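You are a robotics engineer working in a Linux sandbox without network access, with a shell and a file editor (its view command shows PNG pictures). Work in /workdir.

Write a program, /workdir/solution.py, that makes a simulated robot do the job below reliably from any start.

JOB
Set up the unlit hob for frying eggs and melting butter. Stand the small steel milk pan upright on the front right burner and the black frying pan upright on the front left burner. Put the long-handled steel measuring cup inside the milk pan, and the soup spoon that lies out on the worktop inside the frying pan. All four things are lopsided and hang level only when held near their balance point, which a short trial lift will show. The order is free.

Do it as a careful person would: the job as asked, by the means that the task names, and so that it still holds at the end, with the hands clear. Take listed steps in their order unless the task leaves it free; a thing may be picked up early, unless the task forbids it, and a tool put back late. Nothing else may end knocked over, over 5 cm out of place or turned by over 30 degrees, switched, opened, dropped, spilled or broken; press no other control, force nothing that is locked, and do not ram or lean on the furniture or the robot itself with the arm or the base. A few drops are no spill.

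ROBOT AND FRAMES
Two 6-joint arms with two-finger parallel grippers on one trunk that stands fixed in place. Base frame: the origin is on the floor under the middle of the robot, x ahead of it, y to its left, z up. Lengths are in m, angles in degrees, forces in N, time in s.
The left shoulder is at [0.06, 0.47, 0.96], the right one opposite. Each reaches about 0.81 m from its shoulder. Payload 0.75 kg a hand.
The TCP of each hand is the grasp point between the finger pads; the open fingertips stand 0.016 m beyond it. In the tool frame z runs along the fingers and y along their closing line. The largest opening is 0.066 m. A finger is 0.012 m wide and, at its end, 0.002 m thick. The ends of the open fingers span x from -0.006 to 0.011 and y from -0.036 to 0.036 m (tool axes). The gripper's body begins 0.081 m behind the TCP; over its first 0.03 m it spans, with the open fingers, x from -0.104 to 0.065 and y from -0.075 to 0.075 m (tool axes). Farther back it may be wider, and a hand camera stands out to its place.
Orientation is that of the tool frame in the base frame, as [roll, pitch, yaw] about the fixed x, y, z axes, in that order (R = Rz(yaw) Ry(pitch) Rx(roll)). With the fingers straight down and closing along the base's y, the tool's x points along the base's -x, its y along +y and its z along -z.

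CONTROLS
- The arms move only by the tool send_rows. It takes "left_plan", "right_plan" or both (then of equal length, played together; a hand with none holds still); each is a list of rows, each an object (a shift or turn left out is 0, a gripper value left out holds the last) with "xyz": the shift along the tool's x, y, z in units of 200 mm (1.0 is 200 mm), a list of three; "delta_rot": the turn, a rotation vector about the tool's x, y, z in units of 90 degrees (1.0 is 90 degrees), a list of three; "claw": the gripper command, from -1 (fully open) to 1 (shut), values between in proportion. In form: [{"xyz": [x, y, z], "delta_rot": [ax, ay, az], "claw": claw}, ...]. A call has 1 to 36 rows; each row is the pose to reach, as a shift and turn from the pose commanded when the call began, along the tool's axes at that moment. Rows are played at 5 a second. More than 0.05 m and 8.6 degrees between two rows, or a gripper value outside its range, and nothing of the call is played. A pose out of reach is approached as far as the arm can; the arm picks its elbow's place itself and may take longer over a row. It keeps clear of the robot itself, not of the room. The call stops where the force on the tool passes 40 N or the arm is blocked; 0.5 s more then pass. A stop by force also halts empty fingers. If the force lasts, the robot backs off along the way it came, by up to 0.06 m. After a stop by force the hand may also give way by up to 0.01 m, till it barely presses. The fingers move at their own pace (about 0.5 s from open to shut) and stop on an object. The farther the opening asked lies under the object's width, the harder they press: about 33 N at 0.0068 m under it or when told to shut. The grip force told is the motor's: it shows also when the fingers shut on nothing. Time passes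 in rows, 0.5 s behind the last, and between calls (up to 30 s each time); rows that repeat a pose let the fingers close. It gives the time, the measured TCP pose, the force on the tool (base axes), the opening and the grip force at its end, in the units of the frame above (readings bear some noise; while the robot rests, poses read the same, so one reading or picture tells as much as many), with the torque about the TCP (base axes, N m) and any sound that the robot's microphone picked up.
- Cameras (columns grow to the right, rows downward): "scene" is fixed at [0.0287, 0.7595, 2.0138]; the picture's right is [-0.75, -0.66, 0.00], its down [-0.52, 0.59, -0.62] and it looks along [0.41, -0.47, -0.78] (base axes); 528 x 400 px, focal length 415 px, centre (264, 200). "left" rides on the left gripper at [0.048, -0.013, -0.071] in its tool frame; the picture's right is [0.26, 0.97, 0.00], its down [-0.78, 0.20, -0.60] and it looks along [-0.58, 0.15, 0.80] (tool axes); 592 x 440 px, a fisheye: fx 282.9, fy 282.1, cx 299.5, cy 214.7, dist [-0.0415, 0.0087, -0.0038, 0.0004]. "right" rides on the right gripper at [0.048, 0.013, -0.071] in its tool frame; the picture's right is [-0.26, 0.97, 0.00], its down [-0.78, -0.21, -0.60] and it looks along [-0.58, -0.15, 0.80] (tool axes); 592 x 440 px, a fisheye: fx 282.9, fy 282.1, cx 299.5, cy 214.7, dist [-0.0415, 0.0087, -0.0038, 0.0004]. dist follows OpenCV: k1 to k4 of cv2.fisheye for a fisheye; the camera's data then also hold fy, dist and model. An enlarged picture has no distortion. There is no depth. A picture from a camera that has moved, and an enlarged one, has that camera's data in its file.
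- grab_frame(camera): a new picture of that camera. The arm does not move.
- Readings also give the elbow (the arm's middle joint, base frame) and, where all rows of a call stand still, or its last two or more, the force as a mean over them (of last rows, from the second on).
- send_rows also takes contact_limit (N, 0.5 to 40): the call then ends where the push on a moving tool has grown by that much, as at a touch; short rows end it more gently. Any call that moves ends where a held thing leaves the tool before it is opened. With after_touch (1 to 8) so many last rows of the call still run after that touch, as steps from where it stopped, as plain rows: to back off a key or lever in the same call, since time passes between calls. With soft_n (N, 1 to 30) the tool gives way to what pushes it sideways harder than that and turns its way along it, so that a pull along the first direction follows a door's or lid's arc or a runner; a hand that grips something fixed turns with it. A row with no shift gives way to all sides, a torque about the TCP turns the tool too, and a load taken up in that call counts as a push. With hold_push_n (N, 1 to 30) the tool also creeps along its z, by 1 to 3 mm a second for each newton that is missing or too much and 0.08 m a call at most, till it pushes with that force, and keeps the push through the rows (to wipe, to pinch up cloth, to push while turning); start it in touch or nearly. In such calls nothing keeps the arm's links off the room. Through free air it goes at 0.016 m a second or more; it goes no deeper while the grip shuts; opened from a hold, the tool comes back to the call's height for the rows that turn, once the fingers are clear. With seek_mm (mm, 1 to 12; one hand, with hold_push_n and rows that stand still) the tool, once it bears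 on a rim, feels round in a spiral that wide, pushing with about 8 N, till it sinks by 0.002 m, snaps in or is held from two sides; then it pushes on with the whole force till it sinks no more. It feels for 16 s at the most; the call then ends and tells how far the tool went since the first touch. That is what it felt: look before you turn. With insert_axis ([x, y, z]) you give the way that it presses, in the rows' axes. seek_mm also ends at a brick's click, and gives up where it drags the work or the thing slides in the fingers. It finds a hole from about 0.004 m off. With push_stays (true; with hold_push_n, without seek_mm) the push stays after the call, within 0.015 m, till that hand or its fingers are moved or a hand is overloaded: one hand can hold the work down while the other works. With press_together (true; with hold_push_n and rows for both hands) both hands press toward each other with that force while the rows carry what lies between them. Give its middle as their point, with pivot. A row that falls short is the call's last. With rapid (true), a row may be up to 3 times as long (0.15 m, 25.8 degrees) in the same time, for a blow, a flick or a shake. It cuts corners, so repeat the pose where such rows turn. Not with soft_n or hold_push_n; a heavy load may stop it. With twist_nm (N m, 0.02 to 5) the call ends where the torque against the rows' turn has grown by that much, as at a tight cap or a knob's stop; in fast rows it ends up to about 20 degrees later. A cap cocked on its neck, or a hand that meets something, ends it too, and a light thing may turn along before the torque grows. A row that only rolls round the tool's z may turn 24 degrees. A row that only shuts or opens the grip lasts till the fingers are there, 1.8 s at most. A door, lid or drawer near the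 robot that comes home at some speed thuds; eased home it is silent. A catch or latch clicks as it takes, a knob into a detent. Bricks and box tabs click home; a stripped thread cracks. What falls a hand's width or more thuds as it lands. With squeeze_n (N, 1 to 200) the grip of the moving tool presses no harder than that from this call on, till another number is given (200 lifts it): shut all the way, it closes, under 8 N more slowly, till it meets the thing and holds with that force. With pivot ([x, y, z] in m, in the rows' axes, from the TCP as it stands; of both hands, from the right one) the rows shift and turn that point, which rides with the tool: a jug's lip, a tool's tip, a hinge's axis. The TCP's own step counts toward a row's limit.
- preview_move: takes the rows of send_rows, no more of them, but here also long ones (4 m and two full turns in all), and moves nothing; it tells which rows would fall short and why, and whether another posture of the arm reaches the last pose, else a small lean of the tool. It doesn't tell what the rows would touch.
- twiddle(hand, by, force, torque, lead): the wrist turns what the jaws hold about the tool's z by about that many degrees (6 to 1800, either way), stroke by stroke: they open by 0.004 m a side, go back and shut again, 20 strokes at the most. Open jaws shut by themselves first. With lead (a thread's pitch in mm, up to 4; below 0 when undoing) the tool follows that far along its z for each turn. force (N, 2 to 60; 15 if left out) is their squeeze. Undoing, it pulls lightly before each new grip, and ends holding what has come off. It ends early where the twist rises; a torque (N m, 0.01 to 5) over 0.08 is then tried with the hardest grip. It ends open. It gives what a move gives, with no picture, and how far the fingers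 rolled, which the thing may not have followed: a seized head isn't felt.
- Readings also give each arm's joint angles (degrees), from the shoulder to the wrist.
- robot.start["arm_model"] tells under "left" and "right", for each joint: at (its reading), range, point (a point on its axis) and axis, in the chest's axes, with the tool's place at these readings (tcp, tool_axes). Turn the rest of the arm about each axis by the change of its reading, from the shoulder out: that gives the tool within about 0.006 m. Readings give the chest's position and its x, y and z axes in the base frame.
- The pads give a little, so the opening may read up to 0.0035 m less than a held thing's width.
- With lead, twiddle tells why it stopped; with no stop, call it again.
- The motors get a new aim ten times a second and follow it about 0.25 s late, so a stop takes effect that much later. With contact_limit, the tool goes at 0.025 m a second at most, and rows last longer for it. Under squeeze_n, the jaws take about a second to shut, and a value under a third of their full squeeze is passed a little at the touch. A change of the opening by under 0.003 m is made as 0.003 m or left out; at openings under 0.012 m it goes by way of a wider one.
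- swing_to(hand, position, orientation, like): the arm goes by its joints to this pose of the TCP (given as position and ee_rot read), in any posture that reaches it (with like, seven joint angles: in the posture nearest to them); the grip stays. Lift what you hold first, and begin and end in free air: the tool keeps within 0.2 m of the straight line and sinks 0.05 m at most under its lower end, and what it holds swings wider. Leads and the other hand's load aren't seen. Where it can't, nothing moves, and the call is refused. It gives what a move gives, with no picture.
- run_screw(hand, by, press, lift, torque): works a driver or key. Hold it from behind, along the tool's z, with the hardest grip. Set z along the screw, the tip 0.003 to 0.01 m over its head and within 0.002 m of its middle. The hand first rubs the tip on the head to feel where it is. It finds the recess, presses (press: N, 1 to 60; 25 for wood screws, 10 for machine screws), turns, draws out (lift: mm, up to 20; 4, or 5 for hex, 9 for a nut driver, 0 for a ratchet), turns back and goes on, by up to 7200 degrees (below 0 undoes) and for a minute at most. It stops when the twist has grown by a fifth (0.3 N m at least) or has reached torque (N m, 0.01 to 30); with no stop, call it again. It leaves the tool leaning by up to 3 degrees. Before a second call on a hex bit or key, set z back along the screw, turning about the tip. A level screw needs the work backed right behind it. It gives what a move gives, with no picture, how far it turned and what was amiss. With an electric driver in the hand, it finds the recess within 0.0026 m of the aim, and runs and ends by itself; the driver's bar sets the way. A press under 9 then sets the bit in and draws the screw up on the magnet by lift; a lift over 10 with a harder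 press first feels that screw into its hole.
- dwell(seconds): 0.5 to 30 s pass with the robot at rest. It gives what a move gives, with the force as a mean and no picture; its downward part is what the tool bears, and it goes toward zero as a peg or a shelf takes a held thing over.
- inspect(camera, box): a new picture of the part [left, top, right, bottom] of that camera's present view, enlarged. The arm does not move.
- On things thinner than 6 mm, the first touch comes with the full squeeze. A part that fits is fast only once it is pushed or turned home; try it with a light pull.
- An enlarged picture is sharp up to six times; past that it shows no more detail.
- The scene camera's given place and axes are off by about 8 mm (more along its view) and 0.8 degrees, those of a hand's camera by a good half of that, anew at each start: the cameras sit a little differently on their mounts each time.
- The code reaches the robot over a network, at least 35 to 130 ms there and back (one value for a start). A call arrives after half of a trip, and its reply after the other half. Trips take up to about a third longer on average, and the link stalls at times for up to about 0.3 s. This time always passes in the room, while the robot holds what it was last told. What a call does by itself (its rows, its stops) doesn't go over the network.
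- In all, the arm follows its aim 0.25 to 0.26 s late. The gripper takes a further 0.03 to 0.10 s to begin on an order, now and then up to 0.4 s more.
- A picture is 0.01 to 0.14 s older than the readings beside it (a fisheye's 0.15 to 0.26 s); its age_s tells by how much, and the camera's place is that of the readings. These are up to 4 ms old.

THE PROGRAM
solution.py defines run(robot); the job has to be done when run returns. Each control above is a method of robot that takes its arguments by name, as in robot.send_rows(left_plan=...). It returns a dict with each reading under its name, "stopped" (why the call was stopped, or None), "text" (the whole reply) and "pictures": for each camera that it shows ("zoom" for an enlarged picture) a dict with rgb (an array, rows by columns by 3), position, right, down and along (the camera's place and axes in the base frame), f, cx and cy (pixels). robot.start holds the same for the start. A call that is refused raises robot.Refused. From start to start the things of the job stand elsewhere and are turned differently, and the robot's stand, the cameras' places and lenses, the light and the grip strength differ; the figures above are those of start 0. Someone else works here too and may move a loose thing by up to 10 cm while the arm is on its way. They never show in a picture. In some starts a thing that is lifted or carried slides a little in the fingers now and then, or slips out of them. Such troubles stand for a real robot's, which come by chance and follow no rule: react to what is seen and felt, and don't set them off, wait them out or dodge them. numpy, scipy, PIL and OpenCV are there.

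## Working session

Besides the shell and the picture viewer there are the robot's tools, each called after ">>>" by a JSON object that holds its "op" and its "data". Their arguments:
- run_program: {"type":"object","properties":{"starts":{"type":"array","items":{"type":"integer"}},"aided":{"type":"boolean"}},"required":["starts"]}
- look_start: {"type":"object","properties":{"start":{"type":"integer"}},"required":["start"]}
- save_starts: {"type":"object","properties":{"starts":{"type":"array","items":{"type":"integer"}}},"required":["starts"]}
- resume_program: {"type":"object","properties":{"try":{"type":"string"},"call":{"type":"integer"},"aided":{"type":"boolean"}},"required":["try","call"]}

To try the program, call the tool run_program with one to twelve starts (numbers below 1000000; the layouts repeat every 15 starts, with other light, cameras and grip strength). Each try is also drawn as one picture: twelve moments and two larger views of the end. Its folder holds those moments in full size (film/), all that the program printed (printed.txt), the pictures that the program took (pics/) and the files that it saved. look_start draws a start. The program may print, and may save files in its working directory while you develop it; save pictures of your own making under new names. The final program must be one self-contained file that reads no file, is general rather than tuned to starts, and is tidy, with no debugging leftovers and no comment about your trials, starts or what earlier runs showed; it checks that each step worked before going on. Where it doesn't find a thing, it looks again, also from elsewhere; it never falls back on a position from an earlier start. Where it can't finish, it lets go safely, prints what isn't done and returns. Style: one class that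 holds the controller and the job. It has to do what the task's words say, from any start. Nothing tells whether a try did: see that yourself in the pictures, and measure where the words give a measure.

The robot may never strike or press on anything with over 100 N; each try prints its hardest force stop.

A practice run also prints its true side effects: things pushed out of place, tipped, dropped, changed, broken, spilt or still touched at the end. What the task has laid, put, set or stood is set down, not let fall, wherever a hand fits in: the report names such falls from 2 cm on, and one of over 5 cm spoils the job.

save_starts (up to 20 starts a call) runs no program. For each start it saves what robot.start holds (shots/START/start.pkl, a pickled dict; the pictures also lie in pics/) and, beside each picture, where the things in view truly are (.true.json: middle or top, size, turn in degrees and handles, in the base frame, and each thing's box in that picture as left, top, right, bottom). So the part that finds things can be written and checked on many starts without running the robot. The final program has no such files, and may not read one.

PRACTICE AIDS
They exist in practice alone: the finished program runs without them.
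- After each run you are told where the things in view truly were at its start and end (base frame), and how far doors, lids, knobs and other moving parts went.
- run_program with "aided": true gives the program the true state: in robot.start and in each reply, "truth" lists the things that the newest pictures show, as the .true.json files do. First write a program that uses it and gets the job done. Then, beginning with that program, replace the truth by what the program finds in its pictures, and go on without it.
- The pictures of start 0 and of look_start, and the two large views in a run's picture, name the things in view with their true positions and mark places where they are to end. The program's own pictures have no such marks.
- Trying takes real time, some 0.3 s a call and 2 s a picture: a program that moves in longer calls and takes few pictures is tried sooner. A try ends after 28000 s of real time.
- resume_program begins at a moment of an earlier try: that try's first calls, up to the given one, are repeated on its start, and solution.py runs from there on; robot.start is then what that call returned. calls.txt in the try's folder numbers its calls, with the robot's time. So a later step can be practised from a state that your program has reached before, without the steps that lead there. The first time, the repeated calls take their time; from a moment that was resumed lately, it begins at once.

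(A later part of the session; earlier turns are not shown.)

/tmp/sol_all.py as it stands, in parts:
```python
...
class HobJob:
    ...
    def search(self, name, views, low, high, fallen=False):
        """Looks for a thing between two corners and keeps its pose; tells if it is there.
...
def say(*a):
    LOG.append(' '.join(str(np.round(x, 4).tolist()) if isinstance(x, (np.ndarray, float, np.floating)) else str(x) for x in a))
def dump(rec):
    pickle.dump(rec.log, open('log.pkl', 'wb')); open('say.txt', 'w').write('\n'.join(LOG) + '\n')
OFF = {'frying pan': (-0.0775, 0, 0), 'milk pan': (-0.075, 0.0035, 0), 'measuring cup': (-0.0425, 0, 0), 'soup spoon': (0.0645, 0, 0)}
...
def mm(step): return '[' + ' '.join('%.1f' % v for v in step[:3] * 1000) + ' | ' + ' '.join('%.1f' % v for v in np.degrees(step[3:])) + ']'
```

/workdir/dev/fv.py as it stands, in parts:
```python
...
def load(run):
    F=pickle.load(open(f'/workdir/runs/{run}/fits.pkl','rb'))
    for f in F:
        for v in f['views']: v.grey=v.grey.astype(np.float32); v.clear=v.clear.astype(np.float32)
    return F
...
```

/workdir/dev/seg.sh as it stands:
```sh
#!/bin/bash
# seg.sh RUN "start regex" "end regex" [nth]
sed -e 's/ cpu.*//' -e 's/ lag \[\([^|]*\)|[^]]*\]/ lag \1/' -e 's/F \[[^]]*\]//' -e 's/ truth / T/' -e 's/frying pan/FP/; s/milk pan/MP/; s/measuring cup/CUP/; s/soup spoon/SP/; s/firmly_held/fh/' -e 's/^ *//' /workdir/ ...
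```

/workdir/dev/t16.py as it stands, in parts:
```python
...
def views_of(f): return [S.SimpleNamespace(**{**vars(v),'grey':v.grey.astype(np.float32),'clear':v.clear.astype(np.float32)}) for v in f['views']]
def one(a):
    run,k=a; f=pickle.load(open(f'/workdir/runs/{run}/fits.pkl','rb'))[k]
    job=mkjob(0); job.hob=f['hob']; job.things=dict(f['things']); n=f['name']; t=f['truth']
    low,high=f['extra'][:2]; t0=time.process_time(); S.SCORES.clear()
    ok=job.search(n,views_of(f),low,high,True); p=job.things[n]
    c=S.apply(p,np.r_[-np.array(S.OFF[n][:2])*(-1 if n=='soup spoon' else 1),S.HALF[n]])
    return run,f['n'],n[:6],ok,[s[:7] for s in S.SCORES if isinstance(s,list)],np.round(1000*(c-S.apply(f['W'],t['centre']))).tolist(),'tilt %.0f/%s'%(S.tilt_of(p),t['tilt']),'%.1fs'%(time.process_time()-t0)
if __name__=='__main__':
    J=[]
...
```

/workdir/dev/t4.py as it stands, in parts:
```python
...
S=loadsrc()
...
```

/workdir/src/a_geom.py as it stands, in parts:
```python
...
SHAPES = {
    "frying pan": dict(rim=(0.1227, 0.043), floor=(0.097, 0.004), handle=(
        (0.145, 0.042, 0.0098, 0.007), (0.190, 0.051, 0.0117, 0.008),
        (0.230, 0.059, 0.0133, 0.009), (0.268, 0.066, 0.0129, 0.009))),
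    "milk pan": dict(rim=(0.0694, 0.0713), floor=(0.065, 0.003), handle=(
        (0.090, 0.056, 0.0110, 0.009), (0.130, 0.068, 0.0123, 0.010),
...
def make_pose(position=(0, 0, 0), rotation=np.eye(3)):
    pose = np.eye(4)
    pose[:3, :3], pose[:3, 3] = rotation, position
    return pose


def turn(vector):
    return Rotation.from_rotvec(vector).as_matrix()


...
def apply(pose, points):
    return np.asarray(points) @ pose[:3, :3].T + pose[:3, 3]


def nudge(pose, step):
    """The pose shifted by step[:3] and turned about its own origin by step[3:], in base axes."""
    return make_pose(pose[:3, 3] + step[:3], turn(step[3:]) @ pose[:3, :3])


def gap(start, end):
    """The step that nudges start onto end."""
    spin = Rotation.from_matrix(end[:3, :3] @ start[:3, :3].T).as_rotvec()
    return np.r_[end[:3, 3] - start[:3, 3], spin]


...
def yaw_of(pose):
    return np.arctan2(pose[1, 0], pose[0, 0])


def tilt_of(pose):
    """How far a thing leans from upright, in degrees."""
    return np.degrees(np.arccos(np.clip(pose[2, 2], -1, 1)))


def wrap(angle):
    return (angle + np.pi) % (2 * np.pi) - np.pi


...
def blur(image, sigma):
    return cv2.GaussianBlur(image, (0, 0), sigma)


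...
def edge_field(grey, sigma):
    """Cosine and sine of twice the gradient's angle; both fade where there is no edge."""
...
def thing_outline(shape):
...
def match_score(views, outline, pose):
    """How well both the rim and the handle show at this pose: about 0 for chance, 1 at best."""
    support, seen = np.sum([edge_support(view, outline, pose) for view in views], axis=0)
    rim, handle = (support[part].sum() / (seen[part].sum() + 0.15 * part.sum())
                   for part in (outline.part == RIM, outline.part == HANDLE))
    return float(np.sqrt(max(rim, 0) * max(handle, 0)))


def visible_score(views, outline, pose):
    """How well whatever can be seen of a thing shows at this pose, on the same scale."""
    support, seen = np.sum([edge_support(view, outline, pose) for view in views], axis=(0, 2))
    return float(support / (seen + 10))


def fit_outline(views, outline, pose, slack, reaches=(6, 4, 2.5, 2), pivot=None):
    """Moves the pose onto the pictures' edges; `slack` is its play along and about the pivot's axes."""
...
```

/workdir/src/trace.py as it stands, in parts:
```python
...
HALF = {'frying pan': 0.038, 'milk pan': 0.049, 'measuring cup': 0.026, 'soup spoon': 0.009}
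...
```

```bash
cd /workdir; cat > dev/t18.py <<'E'
import re,glob,sys,numpy as np
END={'frying pan':.995,'milk pan':1.006,'measuring cup':1.0,'soup spoon':.971}
for f in sorted(glob.glob(f'runs/{sys.argv[1]}_*/say.txt')):
    L=open(f).read().split('\n'); out=[]; cur=None
    for l in L:
        m=re.match(r'  < set_down (\D*) (ok|FAIL)',l)
        if m: cur=m.group(1)
        m=re.match(r'  before opening (\D*) \[(.*?)\] (\S+) tilt (\S+)',l)
        if m and m.group(1)==cur:
            out.append('%s %+.0fmm t%s'%(cur[:4],1000*(float(m.group(2).split(',')[2])-END[cur]),m.group(4))); cur=None
    print(f.split('/')[1],' | '.join(out))
E
python3 dev/t18.py 013; dev/seg.sh 013_start41 "PLAN FP" "search FP ok" | cut -c1-175 | sed -n '13,60p' | grep -v "^play [34] "; dev/seg.sh 013_start37 "stands_still" "search CUP" 2 | cut -c1-175
```

```text
013_start36 fryi +0mm t0 | soup +0mm t2 | milk +0mm t1 | meas +0mm t10
013_start37 fryi +0mm t3 | soup +0mm t1 | milk +0mm t2 | meas +21mm t29
013_start38 fryi +0mm t3 | soup +0mm t0 | milk +0mm t0 | meas +5mm t1
013_start39 fryi +1mm t7 | soup +0mm t7 | milk +1mm t1 | meas +2mm t9
013_start40 fryi +0mm t3 | soup +0mm t7 | milk +0mm t1 | meas +1mm t8
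013_start41 fryi +1mm t6 | soup +0mm t4 | milk +2mm t1 | meas +2mm t8
013_start42 fryi +1mm t4 | soup +0mm t3 | milk +0mm t2 | meas +0mm t10
013_start43 fryi +1mm t4 | soup +0mm t8 | milk +0mm t0 | meas -1mm t8
013_start44 fryi +1mm t4 | soup +1mm t1 | milk +0mm t1 | meas -1mm t9
< track FP ok [0.68] #36 err [-0.8, 1.2, 0.8] yaw 0.7 tilt 0.0/0 T[0.55, 0.547, 0.948, 90.0, 0.91, 0.986] 
play 2 #37 t 41 at [0.4959, 0.5673, 0.9356] lag 1.3 -2.5 0.3   open 0.0279 
play 1 #38 t 42 at [0.4975, 0.5662, 0.9343] lag 1.1 -2.2 2.8   open 0.0279 
play 1 #39 t 42 at [0.4968, 0.5652, 0.9346] lag 2.2 -1.0 12.3   open 0.0279 
play 1 #40 t 43 at [0.4967, 0.565, 0.9349] lag 2.9 0.0 14.2   open 0.0279 
play 1 #41 t 44 at [0.4968, 0.5651, 0.935] lag 3.4 1.0 16.0   open 0.0279 
play 1 #42 t 45 at [0.4968, 0.5654, 0.9351] lag 3.9 1.7 17.7   open 0.0279 
grip 0 #43 t 46 at [0.4961, 0.5666, 0.9348] lag 4.5 0.4 17.8   open 0.0027
play 2 #45 t 48 at [0.4941, 0.5659, 0.9597] lag 6.0 0.3 31.6   open 0.0027 
< fh FP ok [0.59] #47 err [-9.4, 1.5, 1.6] yaw 7.5 tilt 1.1/1 T[0.547, 0.537, 0.972, 80.0, 0.931, 1.013] slide -0 droop [1.0, 1.0, 2.0]
< fh FP ok [0.57] #50 err [-8.8, 1.1, 2.0] yaw 6.6 tilt 0.3/1 T[0.546, 0.522, 1.013, 81.0, 0.973, 1.054] slide -0 droop [1.0, 1.0, 2.0]
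< fh FP ok [0.57] #53 err [-8.5, 2.2, 0.9] yaw 6.7 tilt 0.6/1 T[0.554, 0.485, 1.023, 81.0, 0.981, 1.064] slide -1 droop [1.0, 1.0, 2.0]
< fh FP ok [0.56] #56 err [-8.7, 1.8, 0.9] yaw 6.9 tilt 0.5/1 T[0.562, 0.45, 1.023, 82.0, 0.981, 1.064] slide -1 droop [1.0, 1.0, 2.0]
< fh FP ok [0.2, 0.2, 0.14, 0.21, 0.13, 0.18, 0.09, 0.23, 0.16, 0.07, 0.07] #59 err [-17.5, 8.8, 26.6] yaw 13.5 tilt 1.1/15 T[0.576, 0.404, 1.0, 74.0, 0.912, 1.087] slide -1 d
< fh FP ok [0.21, 0.2, 0.22, 0.18, 0.16, 0.15, 0.18, 0.19, 0.1, 0.2, 0.08] #62 err [-16.7, 10.3, 26.4] yaw 14.6 tilt 0.2/15 T[0.579, 0.37, 0.999, 75.0, 0.911, 1.088] slide -1 
< fh FP ok [0.19, 0.15, 0.18, 0.19, 0.16, 0.19, 0.19, 0.27, 0.09, 0.15, 0.07] #65 err [-17.8, 11.3, 24.4] yaw 14.7 tilt 0.9/14 T[0.588, 0.314, 1.001, 75.0, 0.915, 1.086] slide
< fh FP ok [0.21, 0.21, 0.24, 0.32, 0.16, 0.22, 0.18, 0.27, 0.18, 0.19, 0.08] #68 err [-17.9, 10.1, 21.0] yaw 15.2 tilt 0.4/13 T[0.595, 0.28, 1.001, 75.0, 0.916, 1.086] slide 
play 2 #69 t 63 at [0.5345, 0.296, 1.0043] lag 5.2 -4.6 14.6   open 0.0024 
< fh FP ok [0.27, 0.21, 0.25, 0.3, 0.16, 0.23, 0.18, 0.29, 0.13, 0.19, 0.09] #71 err [-7.0, 21.4, 15.7] yaw 15.7 tilt 3.5/12 T[0.598, 0.262, 1.0, 75.0, 0.914, 1.086] slide -3 
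play 1 #73 t 67 at [0.5306, 0.2808, 1.0019] lag -2.1 -3.5 32.0   open 0.0027 
play 1 #75 t 69 at [0.5282, 0.2793, 0.9882] lag 0.8 -1.7 11.4   open 0.0020 
play 1 #76 t 69 at [0.5282, 0.2789, 0.9885] lag 1.7 -0.3 5.5   open 0.0020 
play 1 #77 t 70 at [0.5279, 0.2791, 0.9869] lag 2.8 0.7 1.1   open 0.0020 
play 1 #78 t 71 at [0.528, 0.2787, 0.9855] lag 3.6 2.2 -2.6   open 0.0020 
play 1 #79 t 72 at [0.529, 0.2782, 0.9829] lag 3.5 4.1 -5.1   open 0.0020 
before opening FP [0.59, 0.249, 0.996] 78.0 tilt 6 #80 t 72 at [0.529, 0.2782, 0.9829] lag 3.5 4.1 -5.1   open 0.0020
before opening SP [0.341, 0.562, 0.919] -77.0 tilt 0 #80 t 72 at [0.529, 0.2782, 0.9829] lag 3.5 4.1 -5.1   open 0.0020
grip 0.028 #81 t 73 at [0.5309, 0.2816, 0.9741] lag 1.6 0.7 3.6   open 0.0282
play 7 #82 t 75 at [0.5076, 0.3096, 1.016] lag -0.2 0.3 23.7   open 0.0282 
< search FP ok [[0.27, 0.23, 0.21], [0.68, 0.39]] #84 err [0.5, 2.3, -0.0] yaw 0.4 tilt 0.0/0 T[0.587, 0.253, 0.995, 79.0, 0.957, 1.033] 
< stands_still MP ok [0.51] #245 err [1.2, -0.5, 0.0] yaw 0.5 tilt 0.0/0 T[0.508, -0.254, 1.006, 178.0, 0.957, 1.055] slide 5 droop [5.0, -30.0, -3.0]
play 3 #246 t 206 at [0.6085, -0.2551, 1.1309] lag -7.0 -1.5 27.5   open 0.0156 
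play 2 #247 t 207 at [0.6067, -0.2548, 1.1157] lag -6.4 -2.0 27.7   open 0.0156 
play 2 #248 t 208 at [0.6052, -0.2562, 1.0994] lag -5.8 -1.2 28.0   open 0.0156 
play 2 #249 t 209 at [0.6026, -0.2564, 1.0911] lag -4.5 -1.4 24.7   open 0.0156 
play 2 #250 t 210 at [0.6036, -0.257, 1.0787] lag -3.8 -0.3 19.4   open 0.0156 
play 2 #251 t 211 at [0.6042, -0.257, 1.0697] lag -3.1 0.4 15.0   open 0.0156 
play 1 #252 t 212 at [0.6042, -0.2566, 1.0626] lag -2.1 0.8 14.1   open 0.0156 
play 1 #253 t 212 at [0.6039, -0.2566, 1.059] lag -1.3 1.1 9.9   open 0.0156 
play 1 #254 t 213 at [0.6042, -0.2564, 1.0586] lag 0.1 1.5 7.6   open 0.0156 
play 1 #255 t 214 at [0.6051, -0.2556, 1.0578] lag 0.7 1.3 6.2   open 0.0156 
before opening MP [0.497, -0.253, 1.006] 169.0 tilt 0 #256 t 214 at [0.6051, -0.2556, 1.0578] lag 0.7 1.3 6.2   open 0.0156
before opening CUP [0.594, -0.257, 1.021] 12.0 tilt 29 #256 t 214 at [0.6051, -0.2556, 1.0578] lag 0.7 1.3 6.2   open 0.0156
grip 0.03 #257 t 216 at [0.6054, -0.2556, 1.058] lag 0.3 1.3 6.0   open 0.0297
play 6 #258 t 218 at [0.5772, -0.2653, 1.0962] lag -5.1 -0.9 28.6   open 0.0297 
< track CUP FAIL [0.15] #260 err [-8.5, -4.8, 21.5] yaw -2.4 tilt 28.1/10 T[0.602, -0.251, 1.0, 16.0, 0.96, 1.04] 
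grip 0.066 #261 t 219 at [0.5768, -0.2647, 1.0985] lag -4.7 -1.5 26.3   open 0.0656
play 6 #262 t 221 at [0.4919, -0.2406, 1.1214] lag -3.6 -0.5 14.9   open 0.0656 
play 11 #264 t 224 at [0.5301, -0.3475, 1.1199] lag 0.1 -0.8 5.0   open 0.0656 
< search CUP ok [[0.28, 0.27, 0.26], [0.32, 0.34, 0.28], [0.62, 0.21, 0.27]] #266 err [-1.5, 1.2, 0.7] yaw 0.5 tilt 9.2/10 T[0.602, -0.251, 1.0, 16.0, 0.96, 1.04] 
```

```bash
cd /workdir/dev && cat > t19.py <<'E'
from t16 import *
import glob
def err(f,p):
    n=f['name']; t=f['truth']; c=S.apply(p,np.r_[-np.array(S.OFF[n][:2]),S.HALF[n]])
    return np.linalg.norm(c-S.apply(f['W'],t['centre']))*1000, np.degrees(S.wrap(S.yaw_of(np.linalg.inv(f['W'])@p)-np.radians(t['yaw']))), S.tilt_of(p)-t['tilt']
def hv(f):
    V=views_of(f); V[0].edges=[S.blur(p,2.0) for p in S.edge_field(V[0].grey,1.5)]; return V
def one(a):
    run,k=a; f=pickle.load(open(f'/workdir/runs/{run}/fits.pkl','rb'))[k]; V=hv(f); n=f['name']; o=S.thing_outline(S.SHAPES[n]); H=f['hand']; g=f['extra']['gripped']
    rng=np.random.default_rng(0); C=[]
    for _ in range(6000):
        st=np.r_[rng.normal(0,.004),0,rng.uniform(0,.02),np.radians(rng.uniform(-25,25,3))]; p=H@S.nudge(np.eye(4),st)@g; e=err(f,p)
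        C.append((e[0]/5+abs(e[1])/2+abs(e[2])/2,p))
    C.sort(key=lambda c:c[0]); best=max(((S.visible_score(V,o,q),q) for q in (S.fit_outline(V,o,p,(.004,.001,.004,.06,.06,.06),(12,7,4,2),H) for _,p in C[:14])),key=lambda x:x[0])
    d=S.gap(np.eye(4),np.linalg.inv(H)@best[1]@np.linalg.inv(g))
    return run,f['n'],n[:4],'score %.2f'%best[0],'move',S.mm(d),'up',np.round(H[2,:3],2),'err',np.round(err(f,best[1]),1)
if __name__=='__main__':
    J=[]
    for path in sorted(glob.glob('/workdir/runs/01[013]_*/fits.pkl')):
        run=path.split('/')[3]; last=None
        for k,f in enumerate(pickle.load(open(path,'rb'))):
            if f['kind']=='held' and 'pan' in f['name'] and f['truth'] and f['extra'].get('gripped') is not None:
                e=err(f,f['hand']@f['extra']['gripped']); e=np.array(e)
                if (e[0]>14 or abs(e[2])>6) and (last is None or np.abs(e-last).max()>8): J.append((run,k)); last=e
    for r in Pool(2).map(one,J): print(*r)
E
OMP_NUM_THREADS=1 python3 t19.py; grep -h "firmly_held.*pan" ../runs/01[13]_*/say.txt | python3 -c "
import sys,re,collections
D=collections.defaultdict(list)
for l in sys.stdin:
    m=re.search(r'held (\w+) pan \w+ \[([^\]]+)\]',l)
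    if m: D[m.group(1)].append(max(map(float,m.group(2).split(','))))
for k,v in D.items(): print(k,len(v),sorted(v)[:16])"
```

```text
010_start16 92 fryi score 0.68 move [-0.0 1.6 4.3 | -5.5 3.3 -0.4] up [ 0.   -0.61 -0.79] err [ 1.6 -0.6 -0.1]
010_start27 41 fryi score 0.66 move [-2.3 -1.0 24.5 | -1.9 3.8 7.5] up [ 0.03 -0.54 -0.84] err [ 3.7 -0.2  0.4]
013_start41 59 fryi score 0.56 move [-15.9 3.1 13.4 | -3.2 21.7 5.4] up [-0.01 -0.53 -0.84] err [ 6.1  0.  -0.2]
frying 140 [0.22, 0.23, 0.27, 0.3, 0.32, 0.5, 0.51, 0.53, 0.54, 0.54, 0.55, 0.56, 0.56, 0.56, 0.56, 0.56]
milk 139 [0.38, 0.39, 0.39, 0.39, 0.4, 0.4, 0.41, 0.41, 0.42, 0.42, 0.43, 0.45, 0.45, 0.45, 0.46, 0.46]
```

```bash
cd /workdir/dev && cat > t20.py <<'E'
from t19 import *
def one(a):
    run,k=a; f=pickle.load(open(f'/workdir/runs/{run}/fits.pkl','rb'))[k]; V=hv(f); n=f['name']; o=S.thing_outline(S.SHAPES[n]); H=f['hand']; g=f['extra']['gripped']; R=[]
    for tw in (0,5,-5,10,-10):
        guess=H@S.make_pose(rotation=S.turn(np.radians(tw)*H[2,:3]))@g
        p=S.fit_outline(V,o,guess,S.HANGING,(12,7,4,2),H); R.append((S.visible_score(V,o,p),S.match_score(V,o,p),err(f,p)[1]))
    return run,n[:4],err(f,H@g)[1],np.array(R)
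if __name__=='__main__':
    J=[]
    for path in sorted(glob.glob('/workdir/runs/01[0123]_*/fits.pkl')):
        run=path.split('/')[3]; last=None
        for k,f in enumerate(pickle.load(open(path,'rb'))):
            if f['kind']=='held' and 'pan' in f['name'] and f['truth'] and f['extra'].get('gripped') is not None and last!='held': J.append((run,k))
            last=f['kind']
    R=Pool(2).map(one,J); pickle.dump(R,open('/tmp/t20.pkl','wb'))
    for n in ('fryi','milk'):
        Q=[r for r in R if r[1]==n]
        for lab,fn in (('none',lambda r:r[2]),('first',lambda r:r[3][0,2]),('vis5',lambda r:r[3][np.argmax(r[3][:,0]-[0,.02,.02,.02,.02]),2]),('match5',lambda r:r[3][np.argmax(r[3][:,1]-[0,.02,.02,.02,.02]),2])):
            print(n,len(Q),lab,np.round(sorted(np.abs([fn(r) for r in Q]))[-8:],1))
        for r in Q:
            if abs(r[2])>4.5: print('   ',r[0],'%.1f'%r[2],np.round(r[3].T,2).tolist())
E
OMP_NUM_THREADS=1 python3 t20.py
```

```text
fryi 38 none [6.5 6.6 7.1 7.2 7.3 8.2 8.5 9.8]
fryi 38 first [3.5 4.  5.1 5.6 6.  6.7 7.3 7.5]
fryi 38 vis5 [1.1 1.1 1.1 1.1 1.5 1.6 3.8 5.1]
fryi 38 match5 [0.9 1.1 1.1 1.1 1.1 1.5 1.6 3.8]
    010_start18 7.2 [[0.63, 0.59, 0.62, 0.07, 0.62], [0.57, 0.34, 0.55, 0.0, 0.55], [-0.16, 6.46, -0.57, 14.75, -0.56]]
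    010_start26 8.5 [[0.51, 0.23, 0.59, 0.18, 0.58], [0.37, 0.18, 0.55, 0.05, 0.53], [7.29, 10.8, 0.34, 14.82, 0.24]]
    010_start27 8.2 [[0.11, 0.03, 0.15, 0.05, 0.23], [0.12, 0.0, 0.17, 0.0, 0.25], [6.7, 12.11, 3.75, 21.23, -3.83]]
    010_start29 6.5 [[0.41, 0.28, 0.46, 0.19, 0.5], [0.3, 0.23, 0.42, 0.07, 0.44], [4.05, 10.38, 0.54, 15.68, -0.36]]
    011_start30 6.6 [[0.59, 0.57, 0.59, 0.4, 0.58], [0.56, 0.57, 0.58, 0.35, 0.56], [0.77, -0.04, -0.49, 8.0, -0.65]]
    011_start33 5.4 [[0.61, 0.59, 0.61, 0.2, 0.61], [0.44, 0.34, 0.43, 0.0, 0.39], [-0.14, -1.28, -0.22, 12.92, -0.77]]
    012_start10 6.2 [[0.62, 0.49, 0.62, 0.32, 0.62], [0.57, 0.36, 0.57, 0.22, 0.57], [0.72, 8.72, 0.69, 11.48, 0.66]]
    012_start7 7.3 [[0.59, 0.29, 0.61, 0.17, 0.61], [0.42, 0.27, 0.57, 0.11, 0.57], [5.64, 9.05, -0.84, 16.57, -0.9]]
    012_start8 6.0 [[0.66, 0.27, 0.66, 0.19, 0.66], [0.61, 0.25, 0.61, 0.1, 0.61], [0.08, 10.94, 0.07, 16.32, 0.11]]
    012_start8 -7.1 [[0.5, 0.5, 0.23, 0.53, 0.22], [0.38, 0.39, 0.0, 0.51, 0.0], [-6.01, -5.79, -11.01, 0.76, -18.17]]
    013_start38 6.5 [[0.68, 0.62, 0.68, 0.3, 0.64], [0.64, 0.53, 0.63, 0.28, 0.6], [0.83, 6.51, 0.21, 13.7, -0.89]]
    013_start39 5.0 [[0.59, 0.56, 0.57, 0.21, 0.57], [0.53, 0.39, 0.51, 0.2, 0.51], [0.0, 6.79, -0.31, 12.11, -0.34]]
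    013_start41 9.8 [[0.59, 0.3, 0.65, 0.18, 0.65], [0.48, 0.28, 0.6, 0.15, 0.6], [7.52, 10.79, 0.49, 17.26, 0.43]]
milk 32 none [4.8 5.1 5.3 5.6 6.5 7.  7.1 7.4]
milk 32 first [ 1.5  1.5  1.7  2.   3.7  4.   4.3 10.5]
milk 32 vis5 [1.3 1.3 1.3 1.5 1.7 3.3 3.7 4. ]
milk 32 match5 [1.2 1.3 1.3 1.3 1.3 1.7 3.7 4. ]
    010_start20 -4.7 [[0.62, 0.62, 0.62, 0.62, 0.48], [0.62, 0.62, 0.6, 0.62, 0.43], [0.04, 0.29, -2.85, 0.43, -11.26]]
    010_start26 -5.3 [[0.4, 0.59, 0.19, 0.58, 0.21], [0.33, 0.54, 0.12, 0.52, 0.15], [-4.33, -0.78, -11.54, -0.0, -14.13]]
    010_start28 7.1 [[0.57, 0.36, 0.58, 0.09, 0.6], [0.52, 0.3, 0.52, 0.04, 0.54], [2.04, 10.08, 2.02, 15.36, 1.33]]
    012_start1 -4.8 [[0.61, 0.63, 0.58, 0.58, 0.16], [0.54, 0.55, 0.5, 0.0, 0.16], [-3.69, -2.97, -4.15, 3.33, -14.09]]
    012_start10 5.6 [[0.58, 0.48, 0.59, 0.39, 0.59], [0.54, 0.4, 0.55, 0.36, 0.55], [0.06, 10.03, -0.15, 14.02, -0.36]]
    012_start4 -5.1 [[0.64, 0.66, 0.61, 0.65, 0.44], [0.61, 0.64, 0.58, 0.63, 0.35], [-1.54, 0.04, -3.55, 0.1, -9.79]]
    012_start4 -6.5 [[0.4, 0.59, 0.37, 0.6, 0.21], [0.32, 0.57, 0.28, 0.58, 0.17], [-10.51, -0.61, -14.62, -0.43, -16.66]]
    012_start7 -7.0 [[0.64, 0.62, 0.09, 0.55, 0.15], [0.61, 0.59, 0.0, 0.48, 0.0], [0.53, 0.67, -12.06, 1.01, -21.46]]
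    013_start40 4.8 [[0.57, 0.36, 0.58, 0.41, 0.59], [0.53, 0.3, 0.54, 0.36, 0.56], [1.51, 10.64, 1.38, 11.64, 0.73]]
    013_start43 7.4 [[0.53, 0.53, 0.51, 0.45, 0.53], [0.0, 0.0, 0.0, 0.0, 0.0], [4.04, 6.09, 2.35, 9.19, -0.46]]
```

```bash
cd /workdir; ls; wc -l src/*.py; cat src/a_geom.py
```

```text
__pycache__
build.sh
dev
old
pics
runs
shots
solution.py
src
start0
summ.py
  422 src/a_geom.py
  221 src/a_plan.py
  298 src/b_core.py
   93 src/c_plan.py
  343 src/d_job.py
   24 src/dev_tools.py
   19 src/exp1.py
   55 src/exp2.py
   28 src/provoke.py
   73 src/trace.py
 1576 total
"""Sets up the hob: the two pans go onto the front burners, the cup and the spoon into them.

The scene camera is calibrated on the hob's grate and maps the worktop's speckle. The hand
cameras locate themselves on that map, which calibrates each arm. Things are found by fitting
outline models to the pictures' edges: before they are gripped, while they hang in the hand
and after they are set down. Poses are 4 x 4 matrices in the base frame, in metres.
"""
from types import SimpleNamespace

import cv2
import numpy as np
from scipy.ndimage import map_coordinates, maximum_filter, maximum_filter1d
from scipy.optimize import least_squares
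from scipy.spatial.transform import Rotation

WORKTOP = 0.910           # height of the worktop
GRATE = 0.957             # height of the pan supports
BURNER_SPAN = 0.225       # from the hob's middle line to a front burner
HOB_PLATE = (-0.175, 0.335, 0.345)    # front, back and half width, from between the front burners
COUNTER_FRONT = -0.275    # the worktop's front edge, from the same place

SIDE = {"left": 1, "right": -1}
SHOULDER = {"left": np.array([0.06, 0.47, 0.96]), "right": np.array([0.06, -0.47, 0.96])}
ARM_LINK = 0.303          # upper arm, and forearm
HAND_LENGTH = 0.200       # from the wrist to the TCP
FRICTION = np.radians([0, 0.7, 0.2, 0, 0, 0])    # the least lead that each joint needs to turn
FINGERTIP = 0.016         # beyond the TCP
FULL_OPENING = 0.066
# Sections of a finger, tip first: z, x range, and y range outward from its inner face.
FINGER = ((0.018, (-0.004, 0.011), (-0.002, 0.004)), (-0.006, (-0.008, 0.014), (-0.002, 0.016)),
          (-0.030, (-0.012, 0.016), (-0.002, 0.028)), (-0.045, (-0.014, 0.020), (-0.002, 0.042)),
          (-0.065, (-0.017, 0.021), (-0.002, 0.044)), (-0.085, (-0.020, 0.022), (-0.002, 0.045)))

MAP_STEP = 0.0015
MAP_CORNER = np.array([0.12, -1.20])
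MAP_SIZE = (600, 1600)
UP = np.array([0.0, 0.0, 1.0])

# Each thing is a round bowl with a handle along +x; its origin lies under the bowl's middle.
# rim and floor: (radius, height). handle: (x, height, half width, half thickness) along it.
SHAPES = {
    "frying pan": dict(rim=(0.1227, 0.043), floor=(0.097, 0.004), handle=(
        (0.145, 0.042, 0.0098, 0.007), (0.190, 0.051, 0.0117, 0.008),
        (0.230, 0.059, 0.0133, 0.009), (0.268, 0.066, 0.0129, 0.009))),
    "milk pan": dict(rim=(0.0694, 0.0713), floor=(0.065, 0.003), handle=(
        (0.090, 0.056, 0.0110, 0.009), (0.130, 0.068, 0.0123, 0.010),
        (0.170, 0.079, 0.0150, 0.012), (0.205, 0.090, 0.0140, 0.012))),
    "measuring cup": dict(rim=(0.040, 0.052), floor=(0.0358, 0.0015), handle=(
        (0.046, 0.0513, 0.0088, 0.0005), (0.080, 0.0514, 0.0087, 0.0005),
        (0.116, 0.0516, 0.0105, 0.0005))),
    "soup spoon": dict(rim=(0.0233, 0.0145), floor=None, handle=(
        (0.028, 0.0160, 0.0032, 0.001), (0.050, 0.0170, 0.0030, 0.001),
        (0.085, 0.0102, 0.0044, 0.001), (0.115, 0.0040, 0.0055, 0.001),
        (0.148, 0.0015, 0.0062, 0.001))),
}
RIM, FLOOR, HANDLE = 0, 1, 2

# The play of a fit along and about three axes: a thing that stands, leans, or hangs in the fingers.
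RESTING = (0.02, 0.02, 1e-6, 1e-6, 1e-6, 0.2)
RELATIVE = (0.01, 0.01, 0.001, 1e-6, 1e-6, 0.1)
LEANING = (0.01, 0.01, 0.005, 0.1, 0.1, 0.2)
HANGING = (0.0017, 0.001, 0.0013, 0.018, 0.04, 0.035)
# How a thing may have shifted in the fingers: slid down, drooped or twisted (degrees).
SLIPS = ((0, 0, 0), (0, 0, 5), (0, 0, -5), (0, 12, 0), (0, -12, 0), (0.012, 0, 0), (0.024, 0, 0),
         (0, 25, 0), (0, -25, 0), (0, 40, 0), (0, -40, 0))


# ---------------------------------------------------------------- poses

def make_pose(position=(0, 0, 0), rotation=np.eye(3)):
    pose = np.eye(4)
    pose[:3, :3], pose[:3, 3] = rotation, position
    return pose


def turn(vector):
    return Rotation.from_rotvec(vector).as_matrix()


def level_pose(x, y, z, yaw):
    return make_pose((x, y, z), turn(yaw * UP))


def apply(pose, points):
    return np.asarray(points) @ pose[:3, :3].T + pose[:3, 3]


def nudge(pose, step):
    """The pose shifted by step[:3] and turned about its own origin by step[3:], in base axes."""
    return make_pose(pose[:3, 3] + step[:3], turn(step[3:]) @ pose[:3, :3])


def gap(start, end):
    """The step that nudges start onto end."""
    spin = Rotation.from_matrix(end[:3, :3] @ start[:3, :3].T).as_rotvec()
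    return np.r_[end[:3, 3] - start[:3, 3], spin]


def raised(pose, height):
    return nudge(pose, np.r_[height * UP, 0, 0, 0])


def unit(vectors):
    return vectors / (np.linalg.norm(vectors, axis=-1, keepdims=True) + 1e-12)


def heading(angle):
    return np.array([np.cos(angle), np.sin(angle), 0.0])


def yaw_of(pose):
    return np.arctan2(pose[1, 0], pose[0, 0])


def tilt_of(pose):
    """How far a thing leans from upright, in degrees."""
    return np.degrees(np.arccos(np.clip(pose[2, 2], -1, 1)))


def wrap(angle):
    return (angle + np.pi) % (2 * np.pi) - np.pi


def hand_pose(position, yaw=0.0, lean=0.0):
    """Fingers down, the camera facing `yaw`, the fingers leaning that way by `lean` (degrees)."""
    angles = [180, lean, 180 + yaw]
    return make_pose(position, Rotation.from_euler("xyz", angles, degrees=True).as_matrix())


# ---------------------------------------------------------------- pictures

def make_view(picture):
    """A picture as log brightness, with its camera and a mask of the usable pixels."""
    u, _, vt = np.linalg.svd(np.array([picture[k] for k in ("right", "down", "along")]).T)
    grey = np.log(picture["rgb"].astype(np.float32).mean(axis=2) + 12)
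    clear = np.zeros(grey.shape, np.float32)
    clear[3:-3, 3:-3] = 1
    return SimpleNamespace(
        pose=make_pose(picture["position"], u @ vt), grey=grey, clear=clear, edges=None,
        focal=np.array([picture["f"], picture.get("fy", picture["f"])]),
        centre=np.array([picture["cx"], picture["cy"]]) - 0.5,
        dist=picture["dist"] if picture.get("model") == "fisheye" else None)


def project(view, points, pose=None):
    pose = view.pose if pose is None else pose
    local = (np.asarray(points) - pose[:3, 3]) @ pose[:3, :3]
    if view.dist is None:
        scale = 1 / np.maximum(local[..., 2], 1e-3)
    else:
        radius = np.hypot(local[..., 0], local[..., 1]) + 1e-9
        angle = np.arctan2(radius, local[..., 2])
        scale = angle * np.polyval(np.r_[view.dist[::-1], 1], angle ** 2) / radius
    return local[..., :2] * scale[..., None] * view.focal + view.centre


def sample(image, pixels):
    return map_coordinates(image, [pixels[..., 1], pixels[..., 0]], order=1)


def blur(image, sigma):
    return cv2.GaussianBlur(image, (0, 0), sigma)


def plan_view(view, corner, size, step, plane):
    """The view as seen from above on a plane (rows along x), and where it is usable."""
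    axes = [corner[k] + step * (np.arange(2 * size[k]) - 0.5) / 2 for k in (0, 1)]
    x, y = np.meshgrid(*axes, indexing="ij")
    pixels = project(view, apply(plane, np.dstack([x, y, np.zeros_like(x)]))).astype(np.float32)
    grey = cv2.remap(view.grey, pixels, None, cv2.INTER_LINEAR, borderMode=cv2.BORDER_REPLICATE)
    clear = cv2.remap(view.clear, pixels, None, cv2.INTER_LINEAR)
    return [cv2.resize(image, (size[1], size[0]), interpolation=cv2.INTER_AREA)
            for image in (grey, clear)]


def speckle(view, corner, size):
    """The worktop's fine pattern in plan view, with even contrast."""
    grey, clear = plan_view(view, corner, size, MAP_STEP, make_pose(WORKTOP * UP))
    detail = blur(grey, 1.0) - blur(grey, 3.0)
    return clear * detail / np.sqrt(blur(detail ** 2, 5.0) + 0.015 ** 2)


def best_shift(area, patch):
    """Where a patch lies in a larger area, in cells from its middle; None if nowhere."""
    scores = cv2.matchTemplate(area, patch, cv2.TM_CCOEFF_NORMED)
    _, peak, _, (j, i) = cv2.minMaxLoc(scores)
    if peak < 0.45 or min(i, j) == 0 or max(i, j) == len(scores) - 1:
        return None
    fine = [0.5 * (before - after) / min(before - 2 * peak + after, -1e-6) for before, after in (
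        (scores[i - 1, j], scores[i + 1, j]), (scores[i, j - 1], scores[i, j + 1]))]
    return np.array([i, j]) + fine - len(scores) // 2


def edge_field(grey, sigma):
    """Cosine and sine of twice the gradient's angle; both fade where there is no edge."""
    smooth = blur(grey, sigma)
    across = cv2.Sobel(smooth, cv2.CV_32F, 1, 0) / 8
    down = cv2.Sobel(smooth, cv2.CV_32F, 0, 1) / 8
    power = across ** 2 + down ** 2 + 0.012 ** 2
    return (across ** 2 - down ** 2) / power, 2 * across * down / power


def hide(view, points):
    """Masks the part of a view that the hull of these points covers."""
    pixels = np.clip(project(view, points), -5000, 5000).astype(np.int32)
    cv2.fillConvexPoly(view.clear, cv2.convexHull(pixels), 0)


def finger_sections(opening):
    """Corners of both fingers in the tool frame, by finger and section."""
    return np.array([[[(x, side * (opening / 2 + y), z) for x in xs for y in ys]
                      for z, xs, ys in FINGER] for side in (-1, 1)])


# ---------------------------------------------------------------- outline models

def make_outline(pieces):
    """Joins (points, tangents, signed half width, half thickness, part) pieces."""
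    points, tangents = (np.vstack([piece[k] for piece in pieces]) for k in (0, 1))
    width, thickness, part = (
        np.concatenate([np.broadcast_to(piece[k], len(piece[0])) for piece in pieces])
        for k in (2, 3, 4))
    return SimpleNamespace(points=points, tangents=tangents, width=width, thickness=thickness,
                           part=part, rim=None)


def bar(start, end, widths, thicknesses, count):
    """The two edges of a bar, or the single one of a bar without width."""
    share = (np.arange(count) + 0.5) / count
    points = np.array(start) + np.outer(share, np.subtract(end, start))
    tangents = np.tile(unit(np.subtract(end, start)), (count, 1))
    width, thickness = (np.interp(share, (0, 1), ends) for ends in (widths, thicknesses))
    return [(points, tangents, side * width, thickness, HANDLE)
            for side in ((-1, 1) if width.any() else (1,))]


def circle(radius, height, count=24):
    angles = np.linspace(0, 2 * np.pi, count, endpoint=False)
    return np.c_[radius * np.cos(angles), radius * np.sin(angles), np.full(count, height)]


def thing_outline(shape):
    pieces = []
    for part, ring, count in ((RIM, shape["rim"], 72), (FLOOR, shape["floor"], 36)):
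        if ring:
            points = circle(*ring, count)
            pieces.append((points, unit(np.cross(UP, points)), 0.0, 0.0, part))
    for a, b in zip(shape["handle"], shape["handle"][1:]):
        pieces += bar((a[0], 0, a[1]), (b[0], 0, b[1]), (a[2], b[2]), (a[3], b[3]), 8)
    outline = make_outline(pieces)
    outline.rim = shape["rim"]
    return outline


def hob_outline():
    """The bars of the pan supports and the edges of the plate, from between the front burners."""
    front, _, half = HOB_PLATE
    frame, arm, plate = (0.0333, 0.0046), (0.0420, 0.0052), (0.0072, 0.0)    # height, radius
    lines = [(-0.063, -0.08, -0.063, 0.08, frame), (-0.05, 0, 0.05, 0, arm), (0.2, 0, 0.28, 0, arm),
             (front, -0.32, front, 0.32, plate)]
    for s in (-1, 1):
        y = s * BURNER_SPAN
        lines += [(-0.105, s * 0.145, -0.105, s * 0.305, frame),
                  (-0.085, s * 0.3265, 0.2, s * 0.3265, frame),
                  (0.125, s * 0.07, 0.125, s * 0.095, arm),
                  (-0.165, s * half, -0.12, s * half, plate)]
        for x in (0.0, 0.215):
            lines += [(x, y - 0.09, x, y - 0.05, arm), (x, y + 0.05, x, y + 0.09, arm),
                      (x - 0.09, y, x - 0.05, y, arm), (x + 0.05, y, x + 0.085, y, arm)]
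    pieces = []
    for x0, y0, x1, y1, (z, radius) in lines:
        count = int(np.hypot(x1 - x0, y1 - y0) / 0.012) + 2
        pieces += bar((x0, y0, z), (x1, y1, z), (radius, radius), (radius, radius), count)
    return make_outline(pieces)


def silhouette(view, outline, pose, camera=None):
    """Pixels and normals of an outline at this pose, and which of its points can be seen."""
    camera = view.pose if camera is None else camera
    points = outline.points
    sight = (camera[:3, 3] - pose[:3, 3]) @ pose[:3, :3] - points
    aside = unit(np.cross(outline.tangents, sight))
    upright = aside[:, 2] ** 2
    half = np.sqrt(outline.width ** 2 * (1 - upright) + outline.thickness ** 2 * upright)
    edge = points + aside * (half * np.sign(outline.width))[:, None]
    pixels = project(view, apply(pose, edge), camera)
    along = unit(project(view, apply(pose, edge + 1e-4 * outline.tangents), camera) - pixels)
    seen = sample(view.clear, pixels) > 0.5
    if outline.rim:
        radius, height = outline.rim
        rise = (height - points[:, 2]) / np.maximum(sight[:, 2], 1e-3)
        inside = np.linalg.norm((points + sight * rise[:, None])[:, :2], axis=1) < radius - 0.004
        seen &= inside | (outline.part != FLOOR)
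    return pixels, np.c_[-along[:, 1], along[:, 0]], seen


def nearest_edges(view, pixels, normals, reach):
    """The strongest edge within `reach` pixels along each normal, and its strength."""
    offsets = np.arange(-reach - 1, reach + 1.01, 0.5)
    lines = pixels[:, None] + normals[:, None] * offsets[:, None]
    along = np.c_[normals[:, 1], -normals[:, 0]][:, None]
    profile = np.mean([sample(view.grey, lines + k * along) for k in range(-3, 4)], axis=0)
    slope, offsets = np.abs(profile[:, 3:] - profile[:, :-3]), offsets[:-3] + 0.75
    best = (slope * np.exp(-0.5 * (offsets / reach) ** 2)).argmax(axis=1)
    best, index = np.clip(best, 1, len(offsets) - 2), np.arange(len(best))
    before, peak, after = (slope[index, best + k] for k in (-1, 0, 1))
    fine = np.clip(0.25 * (before - after) / np.minimum(before - 2 * peak + after, -1e-6), -0.5, 0.5)
    return pixels + normals * (offsets[best] + fine)[:, None], peak


def edge_support(view, outline, pose):
    """For each point of the outline, how well an edge runs along it (-1 to 1); and if it is seen."""
    if view.edges is None:
        view.edges = [blur(part, 1.0) for part in edge_field(view.grey, 0.8)]
    pixels, normals, seen = silhouette(view, outline, pose)
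    cos, sin = (sample(part, pixels) for part in view.edges)
    nx, ny = normals.T
    return seen * (cos * (nx ** 2 - ny ** 2) + sin * 2 * nx * ny), seen


def match_score(views, outline, pose):
    """How well both the rim and the handle show at this pose: about 0 for chance, 1 at best."""
    support, seen = np.sum([edge_support(view, outline, pose) for view in views], axis=0)
    rim, handle = (support[part].sum() / (seen[part].sum() + 0.15 * part.sum())
                   for part in (outline.part == RIM, outline.part == HANDLE))
    return float(np.sqrt(max(rim, 0) * max(handle, 0)))


def visible_score(views, outline, pose):
    """How well whatever can be seen of a thing shows at this pose, on the same scale."""
    support, seen = np.sum([edge_support(view, outline, pose) for view in views], axis=(0, 2))
    return float(support / (seen + 10))


def fit_outline(views, outline, pose, slack, reaches=(6, 4, 2.5, 2), pivot=None):
    """Moves the pose onto the pictures' edges; `slack` is its play along and about the pivot's axes."""
    pivot = make_pose(pose[:3, 3]) if pivot is None else pivot
    carried, step = np.linalg.inv(pivot) @ pose, np.zeros(6)

    def moved(trial):
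        return pivot @ nudge(np.eye(4), trial * slack) @ carried

    for reach in reaches:
        targets = []
        for view in views:
            pixels, normals, seen = silhouette(view, outline, moved(step))
            edges, strength = nearest_edges(view, pixels, normals, reach)
            targets.append((edges, normals * (seen * np.clip(strength / 0.12, 0, 1))[:, None]))

        def misfit(trial):
            errors = [((silhouette(view, outline, moved(trial))[0] - edges) * normals).sum(axis=1)
                      for view, (edges, normals) in zip(views, targets)]
            return np.r_[soften(np.concatenate(errors), reach / 3), trial]

        step = least_squares(misfit, step, max_nfev=8).x
    return moved(step)


def fit_hanging(views, outline, hand, seat):
    """Fits a thing in the fingers: its score, its pose, and if it has left this seat in them."""
    upward, best = hand[2, :3], (-1.0, None, False)
    for slide, droop, twist in SLIPS:
        spin = np.radians(twist * upward + (0, droop, 0))
        guess = hand @ make_pose(-slide * upward, turn(spin)) @ seat
        pose = fit_outline(views, outline, guess, HANGING, (12, 7, 4, 2), hand)
        handicap = 0.08 if slide or droop else 0.02 if twist else 0.0
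        score = visible_score(views, outline, pose) - handicap
        if score > best[0]:
            best = score, pose, handicap > 0
        if best[0] > 0.55:
            break
    return best


def soften(errors, scale):
    """Residuals whose squares grow only by the logarithm beyond `scale`, to blunt outliers."""
    return np.sign(errors) * scale * np.sqrt(np.log1p((errors / scale) ** 2))


def ring_candidates(views, shape, low, high, plane):
    """Places between two corners of a plane where a thing's rim may stand, with their scores."""
    radius, height = shape["rim"]
    step = 0.002
    margin = int(radius / step) + 4
    corner = np.asarray(low) - margin * step
    size = np.ceil((np.asarray(high) - low) / step).astype(int) + 2 * margin
    down, across = np.mgrid[-margin:margin + 1, -margin:margin + 1].astype(np.float32)
    ring = np.exp(-0.5 * (np.hypot(down, across) - radius / step) ** 2)
    ring /= ring.sum()
    angle = 2 * np.arctan2(down, across)
    support = seen = 0
    for view in views:
        grey, clear = plan_view(view, corner, size, step, plane @ make_pose(height * UP))
        cos, sin = edge_field(grey, 0.8)
        support += (cv2.filter2D(cos * clear, -1, ring * np.cos(angle))
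                    + cv2.filter2D(sin * clear, -1, ring * np.sin(angle)))
        seen += cv2.filter2D(clear, -1, ring)
    score = (support / (seen + 0.3))[margin:-margin, margin:-margin]
    peaks = np.argwhere((score == maximum_filter(score, 9)) & (score > 0.05))
    return [(score[i, j], plane @ make_pose((low[0] + step * i, low[1] + step * j, 0))) for i, j in peaks]


def point_handle(views, outline, place, pitch):
    """The pose at this place whose handle, raised by `pitch`, runs best along the pictures' edges."""
    poses = [place @ make_pose(rotation=turn(yaw * UP) @ turn([0, -pitch, 0]))
             for yaw in np.radians(np.arange(0, 360, 2))]
    return max(poses, key=lambda pose: sum(
        edge_support(view, outline, pose)[0][outline.part == HANDLE].sum() for view in views))


def search_outline(views, shape, outline, low, high, planes, pitch=0.0):
    """The likeliest poses of a thing on these planes between two corners, with their scores."""
    rings = [ring for plane in planes for ring in ring_candidates(views, shape, low, high, plane)]
    rings.sort(key=lambda ring: -ring[0])
    guesses = [point_handle(views, outline, place, pitch) for _, place in rings[:8 + len(planes) // 3]]
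    guesses.sort(key=lambda pose: -match_score(views, outline, pose))
    fits = []
    for guess in guesses[:3 + len(planes) // 15]:
        upright = tilt_of(guess) < 1
        pose = fit_outline(views, outline, guess, *((RESTING, (4, 2.5, 2)) if upright else (LEANING, (10, 6, 3, 2))))
        fits.append((match_score(views, outline, pose) - (0 if upright else 0.06), pose))
    return fits
```

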